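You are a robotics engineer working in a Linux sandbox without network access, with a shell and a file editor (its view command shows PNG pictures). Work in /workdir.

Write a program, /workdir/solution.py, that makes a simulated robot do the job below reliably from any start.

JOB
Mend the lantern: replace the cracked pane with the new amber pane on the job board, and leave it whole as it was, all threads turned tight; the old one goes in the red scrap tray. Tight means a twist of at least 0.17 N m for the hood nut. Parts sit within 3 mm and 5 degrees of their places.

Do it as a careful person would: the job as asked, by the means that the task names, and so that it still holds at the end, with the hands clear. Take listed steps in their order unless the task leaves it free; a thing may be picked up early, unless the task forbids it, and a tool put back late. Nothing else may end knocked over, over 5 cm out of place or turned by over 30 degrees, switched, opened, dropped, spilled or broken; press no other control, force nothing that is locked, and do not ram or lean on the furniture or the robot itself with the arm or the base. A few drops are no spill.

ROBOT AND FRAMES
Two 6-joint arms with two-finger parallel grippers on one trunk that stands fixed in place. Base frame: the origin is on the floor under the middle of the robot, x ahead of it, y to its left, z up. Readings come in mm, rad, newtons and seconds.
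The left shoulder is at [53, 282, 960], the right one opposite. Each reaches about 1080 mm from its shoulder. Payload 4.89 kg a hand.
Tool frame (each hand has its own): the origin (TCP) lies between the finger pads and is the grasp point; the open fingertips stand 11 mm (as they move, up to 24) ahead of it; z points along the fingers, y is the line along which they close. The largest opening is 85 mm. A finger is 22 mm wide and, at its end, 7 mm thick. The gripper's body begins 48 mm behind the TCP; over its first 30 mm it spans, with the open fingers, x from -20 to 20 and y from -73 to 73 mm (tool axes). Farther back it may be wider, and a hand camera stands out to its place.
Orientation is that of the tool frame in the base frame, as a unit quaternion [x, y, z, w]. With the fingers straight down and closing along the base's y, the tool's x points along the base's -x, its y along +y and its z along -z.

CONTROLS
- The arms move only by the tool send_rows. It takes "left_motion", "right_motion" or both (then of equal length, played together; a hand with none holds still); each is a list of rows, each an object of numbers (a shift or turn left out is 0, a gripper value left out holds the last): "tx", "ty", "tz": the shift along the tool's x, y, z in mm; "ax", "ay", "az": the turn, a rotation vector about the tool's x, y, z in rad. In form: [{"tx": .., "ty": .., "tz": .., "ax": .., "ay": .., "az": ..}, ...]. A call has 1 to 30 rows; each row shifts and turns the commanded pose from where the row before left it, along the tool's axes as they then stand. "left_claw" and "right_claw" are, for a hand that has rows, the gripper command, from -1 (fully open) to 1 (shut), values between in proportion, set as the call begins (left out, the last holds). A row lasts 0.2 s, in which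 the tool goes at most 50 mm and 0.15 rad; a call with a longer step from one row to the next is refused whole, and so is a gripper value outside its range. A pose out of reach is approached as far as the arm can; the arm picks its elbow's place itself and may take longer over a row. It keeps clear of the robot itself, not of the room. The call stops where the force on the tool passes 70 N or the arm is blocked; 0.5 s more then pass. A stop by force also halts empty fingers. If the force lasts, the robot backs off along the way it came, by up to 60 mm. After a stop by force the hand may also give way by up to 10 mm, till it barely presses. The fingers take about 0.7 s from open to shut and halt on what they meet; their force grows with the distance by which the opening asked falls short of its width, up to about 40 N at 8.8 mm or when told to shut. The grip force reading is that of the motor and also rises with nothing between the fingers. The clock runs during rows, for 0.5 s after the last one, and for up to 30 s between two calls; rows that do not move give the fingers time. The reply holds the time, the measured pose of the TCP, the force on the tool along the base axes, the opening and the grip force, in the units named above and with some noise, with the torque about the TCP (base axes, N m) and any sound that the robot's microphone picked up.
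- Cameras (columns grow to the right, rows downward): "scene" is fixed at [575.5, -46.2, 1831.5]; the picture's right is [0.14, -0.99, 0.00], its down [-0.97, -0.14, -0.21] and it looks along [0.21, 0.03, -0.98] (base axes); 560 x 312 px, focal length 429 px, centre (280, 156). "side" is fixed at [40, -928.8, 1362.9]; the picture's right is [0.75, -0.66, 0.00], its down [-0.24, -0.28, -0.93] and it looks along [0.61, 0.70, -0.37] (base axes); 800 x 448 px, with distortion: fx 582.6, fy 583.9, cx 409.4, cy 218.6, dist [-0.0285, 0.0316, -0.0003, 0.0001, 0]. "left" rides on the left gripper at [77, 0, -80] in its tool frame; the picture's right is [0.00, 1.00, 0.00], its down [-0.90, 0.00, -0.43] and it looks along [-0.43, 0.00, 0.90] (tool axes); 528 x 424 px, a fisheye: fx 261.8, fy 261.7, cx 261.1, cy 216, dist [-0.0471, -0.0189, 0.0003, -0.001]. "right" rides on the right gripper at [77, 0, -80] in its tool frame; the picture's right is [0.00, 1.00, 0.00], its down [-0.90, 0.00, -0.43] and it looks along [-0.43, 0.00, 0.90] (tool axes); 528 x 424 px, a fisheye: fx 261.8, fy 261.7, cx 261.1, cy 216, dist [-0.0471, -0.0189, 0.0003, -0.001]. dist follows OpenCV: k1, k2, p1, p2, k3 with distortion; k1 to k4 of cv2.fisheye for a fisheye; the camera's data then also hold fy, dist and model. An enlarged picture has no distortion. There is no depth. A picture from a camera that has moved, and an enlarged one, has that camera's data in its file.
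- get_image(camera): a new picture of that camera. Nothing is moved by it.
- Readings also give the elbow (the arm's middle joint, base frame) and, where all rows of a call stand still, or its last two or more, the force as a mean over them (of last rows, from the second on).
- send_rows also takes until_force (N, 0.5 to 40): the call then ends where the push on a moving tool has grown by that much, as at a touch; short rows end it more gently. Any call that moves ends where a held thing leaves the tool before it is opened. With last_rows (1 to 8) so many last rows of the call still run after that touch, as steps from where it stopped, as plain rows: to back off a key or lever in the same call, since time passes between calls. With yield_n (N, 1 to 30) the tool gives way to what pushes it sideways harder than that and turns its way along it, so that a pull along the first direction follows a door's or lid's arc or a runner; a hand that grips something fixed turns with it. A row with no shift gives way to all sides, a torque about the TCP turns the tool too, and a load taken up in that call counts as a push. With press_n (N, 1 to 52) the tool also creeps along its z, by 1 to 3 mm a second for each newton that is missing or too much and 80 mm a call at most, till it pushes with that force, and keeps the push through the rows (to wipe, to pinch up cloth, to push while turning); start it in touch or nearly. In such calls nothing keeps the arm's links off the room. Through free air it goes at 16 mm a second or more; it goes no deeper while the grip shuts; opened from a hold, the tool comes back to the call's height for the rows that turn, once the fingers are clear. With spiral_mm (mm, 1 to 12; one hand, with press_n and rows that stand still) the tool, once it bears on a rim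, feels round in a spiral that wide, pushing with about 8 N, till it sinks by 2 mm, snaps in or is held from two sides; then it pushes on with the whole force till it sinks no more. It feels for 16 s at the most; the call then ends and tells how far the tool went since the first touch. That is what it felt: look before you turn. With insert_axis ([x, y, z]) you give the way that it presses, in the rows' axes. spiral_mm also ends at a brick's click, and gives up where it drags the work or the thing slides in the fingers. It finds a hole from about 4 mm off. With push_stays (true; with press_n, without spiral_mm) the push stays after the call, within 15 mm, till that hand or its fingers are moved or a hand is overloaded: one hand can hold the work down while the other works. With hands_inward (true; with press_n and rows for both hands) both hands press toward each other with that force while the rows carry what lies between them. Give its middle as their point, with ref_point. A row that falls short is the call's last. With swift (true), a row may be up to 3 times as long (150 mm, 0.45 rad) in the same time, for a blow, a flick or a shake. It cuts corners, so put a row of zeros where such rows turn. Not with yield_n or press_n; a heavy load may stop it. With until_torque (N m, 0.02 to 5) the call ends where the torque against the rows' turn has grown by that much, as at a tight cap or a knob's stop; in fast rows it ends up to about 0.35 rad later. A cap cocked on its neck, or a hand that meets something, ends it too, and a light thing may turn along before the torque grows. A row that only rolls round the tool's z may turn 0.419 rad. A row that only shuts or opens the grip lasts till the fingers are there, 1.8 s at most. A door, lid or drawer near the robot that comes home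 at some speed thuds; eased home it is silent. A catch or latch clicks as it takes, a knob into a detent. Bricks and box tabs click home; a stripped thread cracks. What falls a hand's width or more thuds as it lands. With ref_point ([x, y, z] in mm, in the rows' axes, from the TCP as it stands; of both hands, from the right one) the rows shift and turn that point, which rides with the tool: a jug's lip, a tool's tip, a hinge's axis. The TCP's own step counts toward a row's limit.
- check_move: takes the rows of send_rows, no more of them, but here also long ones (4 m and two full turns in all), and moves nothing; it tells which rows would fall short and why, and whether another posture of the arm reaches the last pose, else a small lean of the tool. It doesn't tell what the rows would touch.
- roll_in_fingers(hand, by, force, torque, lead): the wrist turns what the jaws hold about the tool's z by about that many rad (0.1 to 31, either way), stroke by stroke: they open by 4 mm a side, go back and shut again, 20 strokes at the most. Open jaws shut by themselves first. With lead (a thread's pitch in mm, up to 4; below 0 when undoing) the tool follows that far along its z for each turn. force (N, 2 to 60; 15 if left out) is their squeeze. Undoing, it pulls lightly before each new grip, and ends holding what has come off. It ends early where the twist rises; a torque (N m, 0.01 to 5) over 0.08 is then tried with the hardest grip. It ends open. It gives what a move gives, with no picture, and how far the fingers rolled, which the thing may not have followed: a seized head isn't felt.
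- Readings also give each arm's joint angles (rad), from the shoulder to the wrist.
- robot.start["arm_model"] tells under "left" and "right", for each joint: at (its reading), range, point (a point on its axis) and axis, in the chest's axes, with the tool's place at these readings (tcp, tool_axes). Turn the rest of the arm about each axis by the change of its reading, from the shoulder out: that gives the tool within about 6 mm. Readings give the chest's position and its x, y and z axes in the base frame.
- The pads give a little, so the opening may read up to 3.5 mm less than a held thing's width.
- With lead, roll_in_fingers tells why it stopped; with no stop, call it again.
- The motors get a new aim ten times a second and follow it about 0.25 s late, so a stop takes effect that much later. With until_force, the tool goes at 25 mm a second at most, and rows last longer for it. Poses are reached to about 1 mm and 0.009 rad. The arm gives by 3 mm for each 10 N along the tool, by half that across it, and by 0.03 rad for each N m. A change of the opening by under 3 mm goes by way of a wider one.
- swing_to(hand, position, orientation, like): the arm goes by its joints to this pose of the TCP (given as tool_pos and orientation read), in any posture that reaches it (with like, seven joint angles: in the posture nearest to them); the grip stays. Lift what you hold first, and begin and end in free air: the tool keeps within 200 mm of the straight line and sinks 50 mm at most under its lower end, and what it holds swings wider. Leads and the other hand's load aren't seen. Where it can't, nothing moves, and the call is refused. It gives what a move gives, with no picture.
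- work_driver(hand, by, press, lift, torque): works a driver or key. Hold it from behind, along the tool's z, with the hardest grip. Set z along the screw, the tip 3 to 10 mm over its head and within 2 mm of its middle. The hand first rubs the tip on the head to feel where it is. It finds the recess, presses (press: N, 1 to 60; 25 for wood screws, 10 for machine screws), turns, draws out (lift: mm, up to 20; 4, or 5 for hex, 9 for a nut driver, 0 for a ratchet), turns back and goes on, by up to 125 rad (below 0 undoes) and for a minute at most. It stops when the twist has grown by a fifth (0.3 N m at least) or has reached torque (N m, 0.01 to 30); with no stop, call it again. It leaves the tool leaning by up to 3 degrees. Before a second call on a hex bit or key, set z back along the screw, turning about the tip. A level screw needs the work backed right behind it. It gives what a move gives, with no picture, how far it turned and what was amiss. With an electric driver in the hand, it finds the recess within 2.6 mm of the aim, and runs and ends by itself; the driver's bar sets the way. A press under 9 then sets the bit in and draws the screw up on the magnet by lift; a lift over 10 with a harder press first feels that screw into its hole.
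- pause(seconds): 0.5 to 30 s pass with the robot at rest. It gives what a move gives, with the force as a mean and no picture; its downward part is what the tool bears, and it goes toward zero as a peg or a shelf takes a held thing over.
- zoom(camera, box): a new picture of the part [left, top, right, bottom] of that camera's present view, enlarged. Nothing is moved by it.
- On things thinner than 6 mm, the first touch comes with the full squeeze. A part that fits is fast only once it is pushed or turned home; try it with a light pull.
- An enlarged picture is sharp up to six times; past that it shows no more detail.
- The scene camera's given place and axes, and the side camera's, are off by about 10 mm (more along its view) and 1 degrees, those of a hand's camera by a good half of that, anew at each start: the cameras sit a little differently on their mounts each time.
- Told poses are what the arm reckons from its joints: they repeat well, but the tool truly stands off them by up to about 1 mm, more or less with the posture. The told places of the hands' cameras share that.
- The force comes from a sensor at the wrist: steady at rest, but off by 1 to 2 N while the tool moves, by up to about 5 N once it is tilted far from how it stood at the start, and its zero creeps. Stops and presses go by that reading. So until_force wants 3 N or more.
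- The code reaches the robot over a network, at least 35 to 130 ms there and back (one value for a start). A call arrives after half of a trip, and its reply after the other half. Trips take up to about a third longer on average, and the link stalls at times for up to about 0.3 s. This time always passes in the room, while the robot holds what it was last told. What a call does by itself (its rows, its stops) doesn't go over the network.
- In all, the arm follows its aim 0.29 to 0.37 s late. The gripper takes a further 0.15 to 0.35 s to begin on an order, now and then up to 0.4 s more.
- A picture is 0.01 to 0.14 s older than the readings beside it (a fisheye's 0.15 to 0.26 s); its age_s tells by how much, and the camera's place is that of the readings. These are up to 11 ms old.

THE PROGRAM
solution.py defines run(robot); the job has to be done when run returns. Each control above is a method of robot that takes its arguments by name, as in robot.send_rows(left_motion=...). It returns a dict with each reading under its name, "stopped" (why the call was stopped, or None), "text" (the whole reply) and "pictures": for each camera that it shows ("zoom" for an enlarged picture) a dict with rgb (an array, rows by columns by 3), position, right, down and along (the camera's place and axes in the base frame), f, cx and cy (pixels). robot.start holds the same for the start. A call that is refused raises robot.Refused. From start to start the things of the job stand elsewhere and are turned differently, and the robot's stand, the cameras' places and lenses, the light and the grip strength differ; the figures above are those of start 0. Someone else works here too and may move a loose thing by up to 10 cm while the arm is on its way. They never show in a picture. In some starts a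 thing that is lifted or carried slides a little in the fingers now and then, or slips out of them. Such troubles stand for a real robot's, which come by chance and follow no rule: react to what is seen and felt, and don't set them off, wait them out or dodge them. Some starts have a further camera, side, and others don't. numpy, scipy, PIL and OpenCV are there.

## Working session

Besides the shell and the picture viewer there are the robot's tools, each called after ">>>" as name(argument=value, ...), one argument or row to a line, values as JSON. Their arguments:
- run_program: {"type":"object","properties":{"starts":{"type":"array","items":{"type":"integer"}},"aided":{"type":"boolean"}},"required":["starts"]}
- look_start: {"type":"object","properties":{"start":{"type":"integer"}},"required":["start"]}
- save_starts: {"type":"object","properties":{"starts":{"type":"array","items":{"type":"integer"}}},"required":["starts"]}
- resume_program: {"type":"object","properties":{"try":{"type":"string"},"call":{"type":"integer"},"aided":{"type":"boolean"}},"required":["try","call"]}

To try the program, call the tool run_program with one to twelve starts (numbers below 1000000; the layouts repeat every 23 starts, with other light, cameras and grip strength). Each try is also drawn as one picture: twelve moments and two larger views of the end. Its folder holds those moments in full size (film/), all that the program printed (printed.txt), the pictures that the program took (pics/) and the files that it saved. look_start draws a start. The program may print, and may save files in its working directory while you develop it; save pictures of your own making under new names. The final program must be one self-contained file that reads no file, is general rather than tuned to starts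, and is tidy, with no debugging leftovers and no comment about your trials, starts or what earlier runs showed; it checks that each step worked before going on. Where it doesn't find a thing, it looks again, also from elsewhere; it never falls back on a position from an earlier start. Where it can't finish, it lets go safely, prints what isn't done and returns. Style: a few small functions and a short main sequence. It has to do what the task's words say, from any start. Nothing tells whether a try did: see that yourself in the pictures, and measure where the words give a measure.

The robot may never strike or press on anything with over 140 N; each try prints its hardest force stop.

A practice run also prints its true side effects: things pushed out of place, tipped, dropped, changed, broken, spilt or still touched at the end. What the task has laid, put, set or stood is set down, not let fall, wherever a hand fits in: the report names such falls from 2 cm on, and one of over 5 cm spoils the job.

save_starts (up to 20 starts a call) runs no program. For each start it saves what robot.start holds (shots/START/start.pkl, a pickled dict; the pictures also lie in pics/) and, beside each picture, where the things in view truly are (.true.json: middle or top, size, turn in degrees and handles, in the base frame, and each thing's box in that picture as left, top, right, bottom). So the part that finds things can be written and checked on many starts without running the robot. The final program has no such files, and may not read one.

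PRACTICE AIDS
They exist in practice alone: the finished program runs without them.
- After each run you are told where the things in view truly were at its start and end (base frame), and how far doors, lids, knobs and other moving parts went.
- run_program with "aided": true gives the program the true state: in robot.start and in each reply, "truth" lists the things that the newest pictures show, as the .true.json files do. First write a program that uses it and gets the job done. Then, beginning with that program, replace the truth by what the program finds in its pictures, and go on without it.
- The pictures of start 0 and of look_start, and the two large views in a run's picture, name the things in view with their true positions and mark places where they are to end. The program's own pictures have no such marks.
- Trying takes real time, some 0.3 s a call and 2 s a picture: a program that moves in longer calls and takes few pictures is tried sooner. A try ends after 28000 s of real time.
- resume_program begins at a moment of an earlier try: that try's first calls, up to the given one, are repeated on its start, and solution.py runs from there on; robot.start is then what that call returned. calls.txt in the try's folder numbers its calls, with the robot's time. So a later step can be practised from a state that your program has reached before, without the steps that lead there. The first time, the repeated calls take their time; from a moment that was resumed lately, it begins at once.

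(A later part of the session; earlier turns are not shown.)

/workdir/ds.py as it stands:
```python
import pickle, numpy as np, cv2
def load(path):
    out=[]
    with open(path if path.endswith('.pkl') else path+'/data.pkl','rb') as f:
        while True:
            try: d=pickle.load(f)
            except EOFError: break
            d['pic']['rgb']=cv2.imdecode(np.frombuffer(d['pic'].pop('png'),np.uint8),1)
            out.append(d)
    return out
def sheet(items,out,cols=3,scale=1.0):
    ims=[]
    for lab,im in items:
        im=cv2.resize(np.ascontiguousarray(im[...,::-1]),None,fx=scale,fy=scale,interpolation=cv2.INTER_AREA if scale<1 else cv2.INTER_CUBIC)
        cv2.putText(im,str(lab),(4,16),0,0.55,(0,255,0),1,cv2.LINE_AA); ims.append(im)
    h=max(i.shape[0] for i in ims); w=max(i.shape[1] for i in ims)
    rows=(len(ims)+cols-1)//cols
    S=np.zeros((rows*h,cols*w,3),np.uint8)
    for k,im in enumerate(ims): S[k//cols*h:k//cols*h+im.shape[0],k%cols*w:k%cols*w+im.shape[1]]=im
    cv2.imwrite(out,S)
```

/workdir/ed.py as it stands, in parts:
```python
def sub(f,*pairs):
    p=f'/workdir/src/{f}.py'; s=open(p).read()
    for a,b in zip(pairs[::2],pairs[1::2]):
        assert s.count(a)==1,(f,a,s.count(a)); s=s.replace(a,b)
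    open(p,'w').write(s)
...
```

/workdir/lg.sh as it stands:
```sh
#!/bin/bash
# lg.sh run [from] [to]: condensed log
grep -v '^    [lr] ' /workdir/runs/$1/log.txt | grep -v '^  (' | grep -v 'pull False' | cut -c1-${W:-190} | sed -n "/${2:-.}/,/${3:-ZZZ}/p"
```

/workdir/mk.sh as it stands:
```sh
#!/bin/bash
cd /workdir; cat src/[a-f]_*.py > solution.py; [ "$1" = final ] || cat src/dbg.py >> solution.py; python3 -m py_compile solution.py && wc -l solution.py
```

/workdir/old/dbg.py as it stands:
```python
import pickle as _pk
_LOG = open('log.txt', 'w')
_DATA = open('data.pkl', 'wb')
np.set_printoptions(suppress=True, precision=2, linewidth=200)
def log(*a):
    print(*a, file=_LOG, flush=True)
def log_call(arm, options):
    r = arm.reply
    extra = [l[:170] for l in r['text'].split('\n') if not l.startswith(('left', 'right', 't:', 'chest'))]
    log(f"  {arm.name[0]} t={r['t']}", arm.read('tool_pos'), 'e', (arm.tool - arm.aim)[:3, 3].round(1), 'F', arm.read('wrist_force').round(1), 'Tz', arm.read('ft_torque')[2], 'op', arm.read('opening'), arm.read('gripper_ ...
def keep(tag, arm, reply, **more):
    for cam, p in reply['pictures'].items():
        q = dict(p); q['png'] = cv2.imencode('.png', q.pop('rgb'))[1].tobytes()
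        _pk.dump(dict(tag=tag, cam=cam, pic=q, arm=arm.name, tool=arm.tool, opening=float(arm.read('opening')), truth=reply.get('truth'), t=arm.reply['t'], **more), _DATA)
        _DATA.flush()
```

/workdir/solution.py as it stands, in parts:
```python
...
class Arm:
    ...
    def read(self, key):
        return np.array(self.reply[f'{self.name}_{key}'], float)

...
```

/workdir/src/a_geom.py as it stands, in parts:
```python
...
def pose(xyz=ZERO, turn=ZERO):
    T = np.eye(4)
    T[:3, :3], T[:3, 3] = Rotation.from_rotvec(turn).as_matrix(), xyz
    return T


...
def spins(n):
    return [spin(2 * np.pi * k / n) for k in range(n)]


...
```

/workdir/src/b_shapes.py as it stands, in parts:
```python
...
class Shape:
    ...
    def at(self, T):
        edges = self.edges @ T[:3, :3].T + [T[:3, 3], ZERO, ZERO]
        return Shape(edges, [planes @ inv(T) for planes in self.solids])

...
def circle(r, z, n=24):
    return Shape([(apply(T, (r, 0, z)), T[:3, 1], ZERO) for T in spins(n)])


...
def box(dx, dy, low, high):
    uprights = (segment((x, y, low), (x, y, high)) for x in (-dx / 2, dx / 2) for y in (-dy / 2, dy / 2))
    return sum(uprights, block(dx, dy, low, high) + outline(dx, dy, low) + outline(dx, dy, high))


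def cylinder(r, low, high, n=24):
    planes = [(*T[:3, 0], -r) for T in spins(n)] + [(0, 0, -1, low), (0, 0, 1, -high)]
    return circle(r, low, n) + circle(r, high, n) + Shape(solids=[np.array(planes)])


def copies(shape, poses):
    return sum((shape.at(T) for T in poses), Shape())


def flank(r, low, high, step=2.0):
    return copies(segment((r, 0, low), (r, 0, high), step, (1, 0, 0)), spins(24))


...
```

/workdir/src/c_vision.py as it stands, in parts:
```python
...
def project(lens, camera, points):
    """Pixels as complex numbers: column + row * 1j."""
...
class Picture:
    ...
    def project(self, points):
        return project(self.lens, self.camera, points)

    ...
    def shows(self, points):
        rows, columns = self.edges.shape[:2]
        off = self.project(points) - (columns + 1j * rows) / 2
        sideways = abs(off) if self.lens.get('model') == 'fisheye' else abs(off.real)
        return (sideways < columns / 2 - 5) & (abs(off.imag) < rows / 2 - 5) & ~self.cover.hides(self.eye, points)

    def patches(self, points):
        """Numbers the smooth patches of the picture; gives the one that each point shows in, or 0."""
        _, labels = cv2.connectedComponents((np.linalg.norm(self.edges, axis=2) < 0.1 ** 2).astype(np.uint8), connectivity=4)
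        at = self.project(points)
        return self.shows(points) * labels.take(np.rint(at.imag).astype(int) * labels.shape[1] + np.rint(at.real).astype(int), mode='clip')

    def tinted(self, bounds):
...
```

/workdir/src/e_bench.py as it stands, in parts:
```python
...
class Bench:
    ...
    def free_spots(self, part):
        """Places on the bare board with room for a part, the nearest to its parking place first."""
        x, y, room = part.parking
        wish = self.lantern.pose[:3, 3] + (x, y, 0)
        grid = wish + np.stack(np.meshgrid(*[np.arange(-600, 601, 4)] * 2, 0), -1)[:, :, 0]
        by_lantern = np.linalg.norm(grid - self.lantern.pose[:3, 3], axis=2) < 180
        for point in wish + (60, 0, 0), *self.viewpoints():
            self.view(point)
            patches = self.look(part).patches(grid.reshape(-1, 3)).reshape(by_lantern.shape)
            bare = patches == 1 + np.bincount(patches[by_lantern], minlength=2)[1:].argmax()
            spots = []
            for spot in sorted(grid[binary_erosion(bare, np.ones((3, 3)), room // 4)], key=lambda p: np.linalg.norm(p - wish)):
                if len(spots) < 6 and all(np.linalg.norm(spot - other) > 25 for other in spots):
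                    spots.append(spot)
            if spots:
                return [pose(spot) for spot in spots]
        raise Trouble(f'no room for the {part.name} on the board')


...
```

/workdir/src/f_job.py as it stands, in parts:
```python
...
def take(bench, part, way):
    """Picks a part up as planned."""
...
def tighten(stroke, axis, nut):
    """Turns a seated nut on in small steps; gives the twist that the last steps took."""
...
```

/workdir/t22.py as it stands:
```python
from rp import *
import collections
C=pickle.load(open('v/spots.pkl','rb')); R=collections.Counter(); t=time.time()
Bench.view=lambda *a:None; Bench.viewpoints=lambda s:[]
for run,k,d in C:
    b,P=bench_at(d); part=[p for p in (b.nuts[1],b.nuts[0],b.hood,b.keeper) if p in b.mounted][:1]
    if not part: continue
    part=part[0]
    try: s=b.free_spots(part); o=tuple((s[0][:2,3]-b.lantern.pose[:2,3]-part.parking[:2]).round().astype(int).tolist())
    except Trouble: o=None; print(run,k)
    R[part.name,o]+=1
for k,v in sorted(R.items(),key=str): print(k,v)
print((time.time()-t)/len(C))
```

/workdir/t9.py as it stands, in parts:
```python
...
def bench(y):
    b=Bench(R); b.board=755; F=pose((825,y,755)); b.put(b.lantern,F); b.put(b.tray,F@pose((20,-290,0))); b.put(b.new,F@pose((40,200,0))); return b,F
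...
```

```bash
cd /workdir && cat src/f_job.py src/dbg.py
```

```text
# ---------------------------------------------------------------- getting to know the bench

def find_lantern(bench):
    """Finds the closed lantern roughly, on a bench of unknown height."""
    arm, closed = bench.arms[0], Part('lantern', CLOSED, spins(2), 0.45)
    for part in bench.things:
        part.pose = None
    for x, y in ((720, 60), (650, 300), (600, -100)):
        bench.travel(arm, hand_pose((x, y, 1090), 0), 85)
        if bench.hunt(closed, range(680, 860, 30)):
            return bench.put(bench.lantern, closed.pose)
    raise Trouble('cannot find the lantern')


def calibrate(bench, arm):
    """Finds how the camera truly sits on a hand, from views of the lantern with the hand turned three ways."""
    corners = np.array([(x, y, 146) for x in (-60, 60) for y in (-60, 60)])
    rough, views = bench.lantern.pose, []

    def solved(x):
        return arm.told_camera @ pose(x[:3], x[3:6] / 100), rough @ pose((*x[6:8], 0), (0, 0, x[8] / 100))

    def errors(x):
        camera, lantern = solved(x)
        misses = [apply(tool @ camera, seen) - apply(lantern, corners) for tool, seen in views]
        return np.r_[np.ravel(misses), x[:3] / 50, x[3:6] / 5]

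    for x, y, z, yaw in ((-105, 60, 335, 0), (-85, 30, 250, 0), (-85, 30, 250, 80), (-85, 30, 250, -80)):
        bench.travel(arm, hand_pose(rough[:3, 3] + (x, y * arm.side, z), yaw * DEG), 85)
        picture = bench.look(bench.lantern, apply(bench.lantern.pose, CLOSED.points), 35)
        guesses = [picture.search(CLOSED, lifted(bench.lantern.pose, z), (30, 30), NEAR_TURNS, 3)[0] for z in (-12, 0, 12)]
        T, score = best(picture.fit(CLOSED, T, UNCALIBRATED, ROUGH, pose(apply(T, (0, 0, 146)))) for T in guesses)
        views.append((arm.tool, apply(inv(picture.camera) @ T, corners)))
        solution = least_squares(errors, np.zeros(9))
        if score < 0.5 or abs(solution.fun).max() > 4:
            raise Trouble(f'the {arm.name} camera does not make out the lantern')
        arm.camera, lantern = solved(solution.x)
        bench.put(bench.lantern, lantern)


def touch_height(bench, arm):
    """Settles the lantern's height, and with it the camera's, by a light touch on a nut."""
    top = max((apply(nut.pose, (0, 0, 14)) for nut in bench.nuts), key=lambda p: arm.spare_reach(hand_pose(p, 0)))
    bench.travel(arm, hand_pose(top + (0, 0, 50), 0), 0)
    if not arm.feel(hand_pose(top - (0, 0, 35), 0), 3, 2):
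        raise Trouble('the nut is not where it was seen')
    error = apply(arm.tool, (0, 0, 23.5))[2] - top[2]
    arm.settle(lifted(arm.aim, 40))
    arm.camera = pose((0, 0, -error)) @ arm.camera
    bench.put(bench.lantern, lifted(bench.lantern.pose, error))
    bench.board = bench.lantern.pose[2, 3]


def shows_crack(bench, slot):
    """Whether a pane has thin pale lines on it."""
    T = bench.lantern.pose @ slot
    view = hand_pose(apply(T, (-65, 0, 175)), np.clip(yaw_of(T), -70 * DEG, 70 * DEG), 28 * DEG)
    bench.travel(min(bench.arms, key=lambda arm: arm.strain(view)), view, 85)
    picture = bench.look(bench.lantern)
    face = np.stack(np.meshgrid(0, np.arange(-34, 34, 0.5), np.arange(12, 100, 0.5)), -1)[:, 0]
    blue = sample(picture.colours, picture.project(apply(T, face)))[..., 2]
    return np.percentile(cv2.morphologyEx(blue, cv2.MORPH_TOPHAT, np.ones((9, 9))), 97) > 0.25


def survey(bench):
    find_lantern(bench)
    calibrate(bench, bench.arms[0])
    touch_height(bench, bench.arms[0])
    bench.locate(bench.new)
    calibrate(bench, bench.arms[1])
    *near, rear = sorted(SLOTS, key=lambda slot: (bench.lantern.pose @ slot)[0, 3])
    bench.old.seat = bench.new.seat = next((slot for slot in near if shows_crack(bench, slot)), rear)
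    bench.lantern.shape = FRAME + copies(PANE, [slot for slot in SLOTS if slot is not bench.old.seat])
    bench.put(bench.lantern, bench.lantern.pose)
    bench.locate(bench.tray)
    return True


# ---------------------------------------------------------------- taking and placing

OFFSETS = [pose((x, y, 0)) for x, y in ((0, 0), (0, 0), (1, 0), (-1, 0), (0, 1), (0, -1), (1, 1), (-1, -1), (1, -1), (-1, 1))]


def reach_round(bench, arm, part, grip):
    """Takes a close look at a part and brings the open fingers round it."""
    def above(clearance):
        T = grasp(part, part.pose, grip)
        return lifted(T, part.shape.heights(part.pose)[1] + clearance - gripper(0).heights(T)[0])

    bench.travel(arm, above(40), part.width + 16)
    if not bench.sight(part, 0.2):
        raise Trouble(f'the {part.name} is no longer where it was')
    arm.settle(above(8))
    T = grasp(part, part.pose, grip)
    if arm.feel(T):
        if distance(arm.tool, T) > 5:
            raise Trouble(f'the fingers bumped into something at the {part.name}')
        arm.move(lifted(arm.aim, 2))


def lift_out(bench, arm, part, height, force, step):
    """Lifts a gripped part, unless it is stuck."""
    low, arm.part = arm.aim, part
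    if part in bench.mounted:
        bench.mounted.remove(part)
    if arm.feel(lifted(low, height), force, step):
        arm.move(low)
        arm.release(part.width + 16)
        raise Trouble(f'the {part.name} is stuck')


def take(bench, part, way):
    """Picks a part up as planned."""
    if way is None:
        raise Trouble(f'no hand can get at the {part.name}')
    arm, part.pose = way.arm, way.start
    reach_round(bench, arm, part, way.grip)
    arm.hold = inv(arm.tool) @ part.pose
    arm.grip(part)
    lift_out(bench, arm, part, 25, 8, 5)


def lower(bench, goal, approach=(0, 0, 16)):
    """Carries the held part near a goal and lowers it till it bears."""
    arm, shift = bench.arm, pose(approach)
    bench.travel(arm, shift @ goal @ inv(arm.hold))
    if not arm.feel(inv(shift) @ goal @ inv(arm.hold), 3, 2.5):
        raise Trouble(f'nothing bears the {arm.part.name}')


def set_down(bench, goal):
    part = bench.arm.part
    lower(bench, goal)
    bench.arm.release(part.width + 16)
    bench.put(part, goal)


def insert(bench, seat):
    """Lets the held part down into a close fit, feeling round a little where it catches."""
    arm, part = bench.arm, bench.arm.part
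    bench.travel(arm, lifted(seat, part.depth + 14) @ inv(arm.hold))
    for offset in OFFSETS:
        bench.sight_held()
        T = offset @ seat @ inv(arm.hold)
        arm.settle(lifted(T, part.depth + 5))
        touched = arm.feel(lifted(T, part.depth - 8), 4, 2) or arm.feel(lifted(T, -14), 5)
        if touched and distance(arm.tool, T) < min(part.depth / 2, 12):
            arm.release(part.width + 20)
            return bench.put(part, seat)
        arm.move(lifted(T, part.depth + 12), still=1)
    raise Trouble(f'the {part.name} does not go into its seat')


def way_to_park(bench, part, spots):
    """The plan to set a part down right way up, or else in a way from which it can be righted."""
    goals = None
    for rest in part.rests:
        places = [spot @ T @ rest for spot in spots for T in spins(4)]
        goals = places if goals is None else [T for T in places if bench.plan(part, T, goals)]
        if way := bench.plan(part, part.pose, goals[:4]) or bench.plan(part, part.pose, goals[4:]):
            return way


def park(bench, part):
    """Puts a part by on the board."""
    spots = bench.free_spots(part)
    if on_stud(bench, part):
        arm = unscrew(bench, part)
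        set_down(bench, spots[0] @ spin(arm.heading(spots[0][:3, 3])))
    else:
        way = way_to_park(bench, part, spots)
        take(bench, part, way)
        set_down(bench, way.goal)


def scrap(bench, pane):
    """Stands a pane aslant at one end of the tray and lets its top edge down on a finger."""
    slant = 30 * DEG
    bench.locate(bench.tray)
    feet = [bench.tray.pose @ T @ pose((-72, 0, 5)) for T in spins(4)[1::2]]
    way = bench.plan(pane, pane.pose, [foot @ pitch(slant) for foot in feet])
    take(bench, pane, way)
    lower(bench, way.goal, 40 * way.goal[:3, 2])
    arm, foot, path = way.arm, way.goal @ pitch(-slant), []
    arm.release(40)
    bench.put(pane, foot @ pose((0, 0, 1)) @ pitch(90 * DEG))
    for angle in np.linspace(slant + 9 * DEG, 86 * DEG, 20):
        edge = apply(pitch(angle), (0, 0, 115))
        point = edge + apply(pitch(slant), (-21, 0, 21.5 - min(28, (edge[2] - 8) / np.cos(slant))))
        path.append(pose(apply(foot, point), rotvec(arm.aim)))
    arm.follow(path, until_force=5)
    arm.feel(arm.aim @ pose((0, 0, -12)), 4, 3)


def fit_in(bench, part):
    """Sets a part into its seat in the lantern, or first puts it where that can be done from."""
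    way = bench.plan(part, part.pose, [bench.lantern.pose @ part.seat])
    if way is None and part.parking:
        return park(bench, part)
    bench.locate(bench.lantern, way and way.arm)
    bench.sight_studs()
    take(bench, part, way)
    insert(bench, bench.lantern.pose @ part.seat)
    bench.mounted.append(part)


# ---------------------------------------------------------------- the nuts

PITCH = 1.0
Stroke = namedtuple('Stroke', 'arm grip yaw half step')


def on_stud(bench, part):
    return part in bench.nuts and min(distance(part.pose, bench.lantern.pose @ seat) for seat in STUDS) < 9


def stroke_at(bench, foot):
    """How to turn a nut there: the arm, its grip, its yaw at mid stroke, half the stroke and a row's share of it."""
    arm = max(bench.arms, key=lambda a: a.spare_reach(hand_pose(foot, 0)) - 5 * a.side)
    for lean, half in np.array([(0, 150), (12, 65), (16, 60), (22, 50), (28, 40)]) * DEG:
        grip = hand_pose((0, 0, 7.8 + 11 * np.sin(lean)), 0, lean)
        yaw = arm.heading(foot) - (0.15 * arm.side if lean else 0)
        poses = [pose(foot + (0, 0, z), (0, 0, yaw + turn)) @ grip for z, turn in ((14, -half), (14, half), (62, 0))]
        if min(map(arm.spare_reach, poses)) > 10:
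            return Stroke(arm, grip, yaw, half, 0.28 if lean else 0.41)
    raise Trouble('a nut is out of reach')


def turn(stroke, axis, to, rise=0, opening=None, **options):
    """Swings the hand about a thread's axis, to an angle from mid stroke; a rise of None follows the thread."""
    arm = stroke.arm
    angle = to - yaw_of(spin(-stroke.yaw) @ arm.aim)
    rise = PITCH * angle / (2 * np.pi) if rise is None else rise
    step = 0.28 if 'until_torque' in options else stroke.step
    return arm.follow([arm.aim] + arc(arm.aim, axis, angle, rise, step), opening, swift=True, **options)


def follows_pull(arm):
    """Pulls lightly at the gripped nut; if the thread holds it, goes back."""
    low, height = arm.aim, arm.tool[2, 3]
    arm.move(lifted(low, 3), still=1)
    if arm.tool[2, 3] - height > 1.4:
        return True
    arm.follow([low])
    return False


def unscrew(bench, nut):
    """Turns a nut off its stud; gives the arm that then holds it."""
    stroke = stroke_at(bench, nut.pose[:3, 3])
    arm = stroke.arm
    nut.pose = pose(nut.pose[:3, 3], (0, 0, stroke.yaw))
    reach_round(bench, arm, nut, stroke.grip)
    axis = nut.pose[:3, 3]
    for _ in range(int(8 * np.pi / stroke.half)):
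        turn(stroke, axis, -stroke.half, opening=34)
        turn(stroke, axis, stroke.half, None, opening=0, still=1)
        if follows_pull(arm):
            arm.hold = inv(stroke.grip)
            lift_out(bench, arm, nut, 10, 4, 2)
            turn(stroke, axis, 0, 10)
            return arm
    raise Trouble(f'the {nut.name} does not come off')


def start_thread(bench, stroke, nut):
    """Sets the held nut on its stud and turns it till the thread holds; gives the thread's axis."""
    arm = stroke.arm

    def hand(foot, height, angle):
        return pose(foot + (0, 0, height), (0, 0, stroke.yaw + angle)) @ inv(arm.hold)

    foot = (bench.lantern.pose @ nut.seat)[:3, 3]
    bench.travel(arm, hand(foot, 45, 0))
    turn(stroke, foot, stroke.half, -15, still=2)
    for offset in OFFSETS:
        bench.sight_held()
        foot = apply(offset, bench.sight_stud(nut.seat))
        arm.settle(hand(foot, 10, stroke.half))
        arm.feel(hand(foot, -2, stroke.half), 3, 1.5)
        arm.move(lifted(arm.aim, -1))
        turn(stroke, foot, -stroke.half, None, still=2)
        if not follows_pull(arm):
            arm.part = None
            return foot
        lift_out(bench, arm, nut, 10, 4, 2)
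        turn(stroke, foot, stroke.half, 15, still=2)
    raise Trouble(f'the thread of the {nut.name} does not catch')


def tighten(stroke, axis, nut):
    """Turns a seated nut on in small steps; gives the twist that the last steps took."""
    arm = stroke.arm

    def twist():
        return arm.read('ft_torque')[2] + np.cross(arm.tool[:3, 3] - axis, arm.read('wrist_force'))[2] / 1000

    arm.release(34)
    turn(stroke, axis, 0.3)
    arm.settle(pose(axis, (0, 0, stroke.yaw + 0.3)) @ stroke.grip)
    zero, twists = twist(), [0, 0]
    arm.grip(nut)
    while len(twists) < 18 and np.mean(twists[-3:]) < 0.25:
        arm.follow(arc(arm.aim, axis, -0.04))
        twists.append(twist() - zero)
    arm.release(34)
    return np.mean(twists[-3:])


def screw_on(bench, nut):
    bench.locate(bench.lantern)
    stroke = stroke_at(bench, (bench.lantern.pose @ nut.seat)[:3, 3])
    _, _, twin = bench.easiest(stroke.arm, nut, [nut.pose], stroke.grip)
    if twin is None or on_stud(bench, nut):
        return park(bench, nut)
    take(bench, nut, Way(stroke.arm, stroke.grip, nut.pose @ twin, None))
    axis = start_thread(bench, stroke, nut)
    bench.put(nut, pose(axis))
    for _ in range(int(8 * np.pi / stroke.half)):
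        turn(stroke, axis, stroke.half, opening=34)
        seated = turn(stroke, axis, -stroke.half, None, opening=0, until_torque=0.12)
        if seated and tighten(stroke, axis, nut) > 0.22:
            return bench.mounted.append(nut)
    raise Trouble(f'the {nut.name} does not get tight')


# ---------------------------------------------------------------- the job

def is_off(bench, part):
    low, high = part.shape.heights(pose())
    return part.shape.heights(part.pose)[1] < bench.board + high - low + 16


def is_scrapped(bench, pane):
    return bool((abs(apply(inv(bench.tray.pose) @ pane.pose, PANE.points) - (0, 0, 15)) < (76, 86, 17)).all())


def is_on(bench, part):
    return part in bench.mounted


def let_go(bench):
    """Puts a held part back where it came from, or else lowers it onto what is below; lifts the open hand clear."""
    arm = bench.arm
    try:
        if arm.part:
            (set_down if arm.part.parking else insert)(bench, arm.part.pose)
    except Trouble as trouble:
        print(trouble)
        if arm.part:
            arm.part = None
            arm.feel(lifted(arm.aim, bench.board + 25 - arm.aim[2, 3]))
    arm.release(min(85, arm.read('opening') + 12))
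    arm.follow(line(arm.aim, bench.over(arm.aim), 12), until_force=15)


def work_on(bench, part, work, done):
    """Looks afresh at a part; tells whether it is done, and if not, has a go at it."""
    bench.locate(part)
    if done(bench, part):
        return True
    work(bench, part)


def persist(bench, step, *details):
    """Repeats a step till it tells of success."""
    for _ in range(14):
        try:
            if step(bench, *details):
                return
        except Trouble as trouble:
            print(trouble)
            let_go(bench)
    raise Trouble('giving up')


def run(robot):
    bench = Bench(robot)
    near, far = bench.nuts
    steps = ([(part, park, is_off) for part in (far, near, bench.hood, bench.keeper)] + [(bench.old, scrap, is_scrapped)]
             + [(part, fit_in, is_on) for part in (bench.new, bench.keeper, bench.hood)]
             + [(nut, screw_on, is_on) for nut in (near, far)])
    try:
        persist(bench, survey)
        while steps:
            persist(bench, work_on, *steps[0])
            steps.pop(0)
        bench.rest()
        print('The lantern is mended.')
    except (Trouble, robot.Refused) as trouble:
        let_go(bench)
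        print(f'{trouble}; not done:', ', '.join(f'{work.__name__} {part.name}' for part, work, _ in steps))


# ======== debug hooks
import pickle as _pk, time as _time, traceback as _tb
_LOG = open('log.txt', 'w'); _DATA = open('data.pkl', 'wb'); _S = dict(n=0, truth=None, bench=None)
np.set_printoptions(suppress=True, precision=2, linewidth=200)
def log(*a): print(*a, file=_LOG, flush=True)
def _show(T): return None if T is None else np.r_[T[:3, 3], rotvec(T) / DEG].round(1)
_TN = {'near nut': 'hood nut', 'far nut': 'hood nut', 'hood': 'lantern hood', 'keeper': 'brass keeper', 'cracked pane': 'cracked pane', 'new pane': 'amber pane', 'scrap tray': 'red scrap tray'}
def _err(part, T):
    ts = [t for t in _S['truth'] or [] if t['name'] == _TN.get(part.name)]
    if not ts or T is None: return ''
    P = apply(T, part.shape.points); c = (P.min(0) + P.max(0)) / 2
    t = min(ts, key=lambda t: np.linalg.norm(np.array(t.get('centre', t.get('top'))) - c))
    return f"err {(c - t.get('centre', t.get('top'))).round(1)} tyaw {t['yaw']} tilt {t.get('tilt')}"
def _wrap(owner, name, after, before=None):
    f = owner[name] if isinstance(owner, dict) else getattr(owner, name)
    def g(*a, **k):
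        if before: before(*a, **k)
        r = f(*a, **k)
        if after: after(r, *a, **k)
        return r
    g.__name__ = name
    if isinstance(owner, dict): owner[name] = g
    else: setattr(owner, name, g)
class _Robot:
    def __init__(self, r): self.r, self.start, self.Refused = r, r.start, r.Refused
    def send_rows(self, **k):
        r = self.r.send_rows(**k); n = 'left' if 'left_motion' in k else 'right'
        extra = [l[:110] for l in r['text'].split('\n') if not l.startswith(('left', 'right', 't:', 'chest'))]
        log(f"    {n[0]} t={r['t']} n={len(k[n + '_motion'])}", r[n + '_tool_pos'], 'F', r[n + '_wrist_force'], 'Tz', r[n + '_ft_torque'][2], 'op', r[n + '_opening'],
            {q[-6:]: round(float(v), 2) for q, v in k.items() if 'motion' not in q} or '', extra or '')
        return r
    def _pic(self, r):
        _S['truth'] = r.get('truth'); _S['n'] += 1; _S['scores'] = []
        b = _S['bench']; arm = b.arm
        q = dict(next(iter(r['pictures'].values()))); q['png'] = cv2.imencode('.png', q.pop('rgb'))[1].tobytes()
        tag = '/'.join(f.name for f in _tb.extract_stack()[-14:-2] if f.name not in ('g', 'picture', 'look', '<genexpr>', 'run', 'persist', '_run'))[-60:]
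        _pk.dump(dict(n=_S['n'], tag=tag, pic=q, arm=arm.name, tool=arm.tool, camera=arm.camera, opening=float(arm.read('opening')), truth=r.get('truth'), t=arm.reply['t'], board=b.board,
                      poses={p.name: p.pose for p in b.things}, mounted=[p.name for p in b.mounted], held=arm.part and arm.part.name, hold=arm.hold), _DATA); _DATA.flush()
        return r
    def get_image(self, **k): return self._pic(self.r.get_image(**k))
    def zoom(self, **k): return self._pic(self.r.zoom(**k))
def _sc(): return f"#{_S['n']} " + ' '.join(f'{s:.2f}' for s in sorted(_S['scores'])[::-1][:4])
_G = globals()
_wrap(Picture, 'fit', lambda r, *a, **k: _S['scores'].append(r[1]))
_wrap(Picture, 'share_of_tint', lambda r, *a: log('  (tint', round(r, 2)))
_wrap(Bench, '__init__', lambda r, b, *a: _S.update(bench=b))
_wrap(Bench, 'sight', lambda r, b, p, *a: log('  sight', p.name, r, _sc(), _show(p.pose), _err(p, p.pose)))
_wrap(Bench, 'identify', lambda r, b, p, g: log('  identify', p.name, r, _sc(), _show(g), '->', _show(p.pose), _err(p, p.pose) if r else ''), lambda *a: log('  (hunt', _sc()))
_wrap(Bench, 'hunt', lambda r, b, p, *a: log('  hunt', p.name, r, _sc()))
_wrap(Bench, 'sight_held', lambda r, b: log('  held', b.arm.part.name, _sc(), _show(b.arm.hold @ inv(_S['hold'])), _err(b.arm.part, b.arm.tool @ b.arm.hold)), lambda b: _S.update(hold=b.arm.hold))
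_wrap(Bench, 'sight_stud', lambda r, b, seat: log('  stud', _sc(), r, (r - (b.lantern.pose @ seat)[:3, 3]).round(1)))
_wrap(Bench, 'free_spots', lambda r, b, p: log('  spot', p.name, _S['n'], (r[0] - b.lantern.pose)[:3, 3].round(0)))
_wrap(Bench, 'plan', lambda r, b, p, s, g: s is p.pose and log('  plan', p.name, r and (r.arm.name, *[(round(yaw_of(T @ r.grip) / DEG), round(np.arccos(min(1, -(T @ r.grip)[2, 2])) / DEG)) for T in (r.start, r.goal)], _show(r.goal))))
_wrap(_G, 'least_squares', lambda r, *a: log('  cal', _sc(), abs(r.fun).max().round(2)))
_wrap(_G, 'calibrate', lambda r, b, arm: log('  calibrated', arm.name, _show(inv(arm.told_camera) @ arm.camera), _show(b.lantern.pose), _err(b.hood, b.hood.pose)), lambda b, arm: _S.update(cam=arm.camera))
_wrap(_G, 'touch_height', lambda r, b, arm: log('  board', b.board))
_wrap(_G, 'shows_crack', lambda r, *a: log('  crack', r))
_wrap(_G, 'stroke_at', lambda r, *a: log('  stroke', r.arm.name, round(r.yaw / DEG), round(r.half / DEG)))
_wrap(_G, 'follows_pull', lambda r, *a: log('  pull', r))
_wrap(_G, 'tighten', lambda r, *a: (log('  twist', r), print('twist', round(r, 2))))
_wrap(_G, 'persist', None, lambda b, s, p=None, w=None, d=None: log('==', (w or s).__name__, p and p.name))
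_wrap(Trouble, '__init__', lambda r, e, m: log('TROUBLE', m))
_run = run
def run(robot):
    try: _run(_Robot(robot))
    except Exception: log(_tb.format_exc()); raise
    finally: print('t', _S['bench'].arm.reply['t'], 'pics', _S['n'], 'cpu', round(_time.process_time()))
```

```bash
cd /workdir && ls runs | awk -F_ '{print $1}' | uniq -c | tail -30; grep -h "TROUBLE" runs/0{19,20,21,22,23,24,25}_*/log.txt | sort | uniq -c | sort -rn | head -40
```

```text
      1 003
      1 004
      1 005
      1 006
      1 007
      1 008
      1 009
      1 010
      1 011
      1 012
      1 013
      1 014
      1 015
      4 016
     12 017
      4 018
      4 019
      4 020
     12 021
     12 022
     12 023
     12 024
     12 025
     27 TROUBLE the left hand met something on its way down
     14 TROUBLE no room for the keeper on the board
     10 TROUBLE no hand can get at the cracked pane
      8 TROUBLE cannot find the keeper
      6 TROUBLE the keeper slipped out of the fingers
      4 TROUBLE giving up on the keeper
      4 TROUBLE cannot find the cracked pane
      3 TROUBLE the near nut slipped out of the fingers
      3 TROUBLE the far nut slipped out of the fingers
      3 TROUBLE giving up
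      3 TROUBLE cannot find the near nut
      2 TROUBLE the right hand met something on its way down
      2 TROUBLE the fingers missed the near nut
      1 TROUBLE the right camera does not make out the lantern
      1 TROUBLE the near nut does not get tight
      1 TROUBLE the fingers missed the hood
      1 TROUBLE the fingers missed the far nut
      1 TROUBLE the fingers bumped into something at the keeper
      1 TROUBLE no hand can get at the near nut
```

```bash
cd /workdir && W=170 ./lg.sh 025_start91 '== fit_in keeper' '== fit_in hood' | grep -v "^    [lr] t=" | head -80; cat rp.py
```

```text
== fit_in keeper
  identify keeper True #50 0.76 0.76 0.76 0.76 [706.9 147.5 755.1  -0.1   0.  179.6] -> [707.4 148.  755.2  -0.2   0.  179.5] 
  plan keeper ('left', (-1, 0), (-1, 0), array([824.9,  -1.3, 887.1,  -0. ,  -0.2,  -0.6]))
  identify lantern True #51 0.77 0.77 0.77 0.77 [825.4  -1.3 755.1  -0.   -0.2  -0.6] -> [825.5  -1.5 755.1  -0.   -0.2  -0.6] 
  stud #52 0.83 0.83 0.24 [775.56  48.86 900.89] [ 0.1 -0.2  0. ]
  stud #53 0.90 0.90 0.57 [874.48 -52.55 901.31] [ 0.1 -0.6  0. ]
  sight keeper True #54 0.70 [707.3 147.4 755.3  -0.   -0.1  -0.4] 
TROUBLE the keeper slipped out of the fingers
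  identify keeper False #55 0.16 0.14 0.13 0.10 [707.3 147.4 755.3  -0.   -0.1  -0.4] -> [707.3 147.4 755.3  -0.   -0.1  -0.4] 
  identify keeper False #57 0.56 0.25 0.20 0.19 [813.2  -9.6 895.1   0.    0.   84. ] -> [707.3 147.4 755.3  -0.   -0.1  -0.4] 
  identify keeper False #58 0.22 0.21 0.21 0.20 [ 833.2 -109.6  755.1    0.     0.    -6. ] -> [707.3 147.4 755.3  -0.   -0.1  -0.4] 
  hunt keeper False #58 0.22 0.21 0.21 0.20
  identify keeper False #60 0.31 0.29 0.22 0.20 [808.1 -21.  895.1   0.    0.   84. ] -> [707.3 147.4 755.3  -0.   -0.1  -0.4] 
  identify keeper False #61 0.28 0.26 0.24 0.24 [818.1  79.  895.1   0.    0.    0. ] -> [707.3 147.4 755.3  -0.   -0.1  -0.4] 
  hunt keeper False #61 0.28 0.26 0.24 0.24
  identify keeper True #63 0.60 0.29 0.23 0.22 [812.5  -6.5 895.1   0.    0.   -6. ] -> [811.9  -9.1 896.2  10.5   0.5  -4.7] 
  hunt keeper True #63 0.60 0.29 0.23 0.22
  plan keeper ('left', (-5, 10), (-1, 0), array([825. ,  -1.8, 887.1,   0. ,   0. ,  -0.7]))
  identify lantern True #64 0.53 0.53 0.53 0.53 [825.   -1.8 755.1   0.    0.   -0.7] -> [825.4  -1.3 755.1   0.    0.   -0.8] 
  stud #65 0.00 0.00 0.00 [776.12  49.36 901.09] [0. 0. 0.]
  stud #66 0.83 0.83 0.56 [874.98 -52.02 901.05] [ 0.2 -0.1  0. ]
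  sight keeper True #67 0.80 [811.4  -7.7 896.3  10.4   0.5  -4.5] 
  held keeper #68 0.76 0.76 0.46 [-0.3 -0.5 -0.6 -0.1  0.2  0.2] 
  held keeper #69 0.75 0.50 0.46 [ 0.2  0.2 -0.2  0.6 -0.5  0.1] 
  identify lantern True #70 0.73 0.73 0.73 0.73 [825.6  -1.3 755.1   0.    0.   -0.7] -> [825.5  -0.8 755.3   0.2   0.2  -0.6] 
  sight keeper True #71 0.79 [826.   -1.5 887.4   0.2   0.1  -0.8] 
== fit_in hood
"""replays identify calls of recorded runs with the present source"""
import sys,re,glob,time,os
for _f in ('a_geom','b_shapes','c_vision','d_arm','e_bench','f_job'): exec(open(f'/workdir/src/{_f}.py').read())
from ds import *
np.set_printoptions(suppress=True, precision=1, linewidth=200)
def show(T): return np.r_[T[:3,3],rotvec(T)/DEG]
class FakeArm:
    def __init__(s,*a): s.part=None
    def read(s,k): return s.opening
    def picture(s,*a): return s.pic
Arm=FakeArm
def bench_at(d):
    b=Bench(None); a=b.arm; a.opening,a.pic,a.tool,a.camera=d['opening'],d['pic'],d['tool'],d['camera']
    b.board=d['board']; P={p.name:p for p in b.things}
    b.mounted=[P[n] for n in d['mounted']]
    for n,p in P.items(): p.pose=d['poses'][n]
    return b,P
def calls(run):
    for l in open(run+'/log.txt'):
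        m=re.match(r'  identify (.*?) (True|False) #(\d+) ([\d.]+).*?\[(.*?)\] -> (?:\[(.*?)\])?',l)
        if m:
            v=np.array(m[5].split(),float); r=np.array(m[6].split(),float) if m[6] else None
            yield m[1],m[2]=='True',int(m[3]),float(m[4]),pose(v[:3],v[3:]*DEG),r
def draw(p, shape, T, scale=1, reach=0.35):
    im=cv2.resize(p.lens['rgb'],None,fx=scale,fy=scale,interpolation=cv2.INTER_CUBIC)
    m=p.match(shape.at(T),reach)
    if m:
        for a,w in zip(p.project(m.points),m.weights):
            c=(0,255,0) if w>0.4 else (0,120,255)
            cv2.circle(im,(int(((a.real+0.5)*scale-0.5)*16),int(((a.imag+0.5)*scale-0.5)*16)),24,c,-1,cv2.LINE_AA,4)
    return im
SC=[]
_fit=Picture.fit
def _f(s,*a,**k):
    r=_fit(s,*a,**k); SC.append(r); return r
Picture.fit=_f
TI=[]
_ti=Picture.share_of_tint
def _t(s,*a):
    r=_ti(s,*a); TI.append(r); return r
Picture.share_of_tint=_t
if __name__=='__main__':
    name=sys.argv[2]; only=[int(x) for x in sys.argv[3:]]; ims=[]
    for run in sorted(glob.glob('runs/'+sys.argv[1])):
        D=load(run)
        for nm,ok,n,sc,g,r in calls(run):
            if name not in nm or only and n not in only: continue
            b,P=bench_at(D[n-1]); SC.clear(); TI.clear(); t=time.time(); p=P[nm]
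            new=b.identify(p,g)
            T=p.pose if new else best(SC)[0]
            c=apply(T,p.shape.points).mean(0)
            diff=np.linalg.norm(c-apply(pose(r[:3],r[3:]*DEG),p.shape.points).mean(0)) if ok and new else 0
            if only or new!=ok or diff>1.5 or os.environ.get('ALL'):
                print(run[5:],n,nm,ok,sc,'->',new,f'{best(SC)[1]:.2f}',show(T),'diff',round(diff,1),'tint',np.round(TI,2),f'{time.time()-t:.1f}s')
                im=draw(b.look(p),p.shape,T); ims.append((f'{run[5:]} {n} {new}',cv2.resize(im,None,fx=320/max(im.shape[:2]),fy=320/max(im.shape[:2]),interpolation=cv2.INTER_AREA)))
    if ims: sheet(ims[:20],'v/a.png',min(5,len(ims)))
```

```bash
cd /workdir && cp -r src old/src_025 && ./mk.sh final && python3 - <<'E'
import ast,re,collections
s=open('solution.py').read(); t=ast.parse(s)
names=collections.Counter(n.id for n in ast.walk(t) if isinstance(n,ast.Name) and isinstance(n.ctx,ast.Load))
attrs=collections.Counter(n.attr for n in ast.walk(t) if isinstance(n,ast.Attribute) and isinstance(n.ctx,ast.Load))
for n in ast.walk(t):
    if isinstance(n,(ast.FunctionDef,ast.ClassDef)):
        if not names[n.name] and not attrs[n.name]: print('unused def',n.name)
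        if isinstance(n,ast.FunctionDef):
            used={m.id for m in ast.walk(n) if isinstance(m,ast.Name) and isinstance(m.ctx,ast.Load)}
            for a in n.args.args:
                if a.arg not in used: print('unused arg',n.name,a.arg)
            for m in ast.walk(n):
                if isinstance(m,ast.Name) and isinstance(m.ctx,ast.Store) and m.id not in used and m.id!='_': print('unused local',n.name,m.id)
            if n.end_lineno-n.lineno>22: print('long',n.name,n.end_lineno-n.lineno)
    if isinstance(n,(ast.Import,ast.ImportFrom)):
        for a in n.names:
            if not names[a.asname or a.name]: print('unused import',a.name)
for n in t.body:
    if isinstance(n,ast.Assign):
        for m in ast.walk(n.targets[0]):
            if isinstance(m,ast.Name) and not names[m.id]: print('unused const',m.id)
print(max(map(len,s.split('\n'))), sum(len(l)>130 for l in s.split('\n')))
E
grep -n "open(\|pickle\|truth\|print(" solution.py
```

```text
1118 solution.py
long calibrate 23
unused def run
unused def __init__
unused def __add__
unused def __init__
unused def __init__
unused def __init__
139 3
1075:        print(trouble)
1098:            print(trouble)
1115:        print('The lantern is mended.')
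1118:        print(f'{trouble}; not done:', ', '.join(f'{work.__name__} {part.name}' for part, work, _ in steps))
```

```bash
cd /workdir && awk 'length>126 {print FILENAME": "FNR": "length": "$0}' src/[a-f]_*.py; cat ed.py
```

```text
src/b_shapes.py: 36: 131:         edges = self.edges[np.linalg.norm(np.cross(sideways, self.edges[:, 2]), axis=1) < 0.131 * np.linalg.norm(sideways, axis=1)]
src/b_shapes.py: 80: 128:     finger = box(24, 13, -25, 24).at(pose((0, opening / 2 + 5.5, 0))) + box(42, 40, -50, -14).at(pose((0, opening / 2 + 20, 0)))
src/b_shapes.py: 89: 132: NUT = cylinder(12.2, 4, 14) + flank(12.2, 4, 14) + cylinder(7, 0, 4, 16) + flank(7, 0, 4) + circle(3.3, 14, 16) + circle(3.3, 0, 16)
src/c_vision.py: 60: 139:         return self.shows(points) * labels.take(np.rint(at.imag).astype(int) * labels.shape[1] + np.rint(at.real).astype(int), mode='clip')
src/e_bench.py: 267: 127:             for spot in sorted(grid[binary_erosion(bare, np.ones((3, 3)), room // 4)], key=lambda p: np.linalg.norm(p - wish)):
def sub(f,*pairs):
    p=f'/workdir/src/{f}.py'; s=open(p).read()
    for a,b in zip(pairs[::2],pairs[1::2]):
        assert s.count(a)==1,(f,a,s.count(a)); s=s.replace(a,b)
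    open(p,'w').write(s)
def redef(f,name,new):
    """replace a function or method by name"""
    import re
    p=f'/workdir/src/{f}.py'; L=open(p).read().split('\n')
    i=[k for k,l in enumerate(L) if re.match(rf'\s*def {name}\(',l)]; assert len(i)==1,(name,i); i=i[0]
    ind=len(L[i])-len(L[i].lstrip()); j=i+1
    while j<len(L) and (not L[j].strip() or len(L[j])-len(L[j].lstrip())>ind): j+=1
    k=j
    while not L[k-1].strip(): k-=1
    L[i:(k if new else j)]=new.strip('\n').split('\n') if new else []
    open(p,'w').write('\n'.join(L))
```

```bash
cd /workdir && cat > e23.py <<'E'
from ed import *
sub('b_shapes',
"""        edges = self.edges[np.linalg.norm(np.cross(sideways, self.edges[:, 2]), axis=1) < 0.131 * np.linalg.norm(sideways, axis=1)]
""",
"""        askew = np.linalg.norm(np.cross(sideways, self.edges[:, 2]), axis=1)
        edges = self.edges[askew < 0.131 * np.linalg.norm(sideways, axis=1)]
""",
"""    finger = box(24, 13, -25, 24).at(pose((0, opening / 2 + 5.5, 0))) + box(42, 40, -50, -14).at(pose((0, opening / 2 + 20, 0)))
    return copies(finger, spins(2)) + box(44, 150, -80, -48)
""",
"""    finger = box(24, 13, -25, 24).at(pose((0, opening / 2 + 5.5, 0)))
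    knuckle = box(42, 40, -50, -14).at(pose((0, opening / 2 + 20, 0)))
    return copies(finger + knuckle, spins(2)) + box(44, 150, -80, -48)
""",
"""NUT = cylinder(12.2, 4, 14) + flank(12.2, 4, 14) + cylinder(7, 0, 4, 16) + flank(7, 0, 4) + circle(3.3, 14, 16) + circle(3.3, 0, 16)
""",
"""NUT = (cylinder(12.2, 4, 14) + flank(12.2, 4, 14) + cylinder(7, 0, 4, 16) + flank(7, 0, 4)
       + circle(3.3, 14, 16) + circle(3.3, 0, 16))
""")
sub('c_vision',
"""        at = self.project(points)
        return self.shows(points) * labels.take(np.rint(at.imag).astype(int) * labels.shape[1] + np.rint(at.real).astype(int), mode='clip')
""",
"""        at = np.rint(self.project(points))
        return self.shows(points) * labels.take((at.imag * labels.shape[1] + at.real).astype(int), mode='clip')
""")
sub('e_bench',
"""            spots = []
            for spot in sorted(grid[binary_erosion(bare, np.ones((3, 3)), room // 4)], key=lambda p: np.linalg.norm(p - wish)):
""",
"""            roomy, spots = binary_erosion(bare, np.ones((3, 3)), room // 4), []
            for spot in sorted(grid[roomy], key=lambda p: np.linalg.norm(p - wish)):
""")
sub('f_job',
"""        if seated and tighten(stroke, axis, nut) > 0.22:
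            return bench.mounted.append(nut)
""",
"""        if seated and (twist := tighten(stroke, axis, nut)) > 0.22:
            print(f'The {nut.name} is tight at {twist:.2f} N m.')
            return bench.mounted.append(nut)
""")
E
python3 e23.py && python3 t22.py 2>&1 | tail -5; ./mk.sh final
```

```text
('hood', (0, 0)) 48
('keeper', (0, 0)) 47
('keeper', None) 1
('near nut', (0, 0)) 48
0.3807680817941825
1122 solution.py
```

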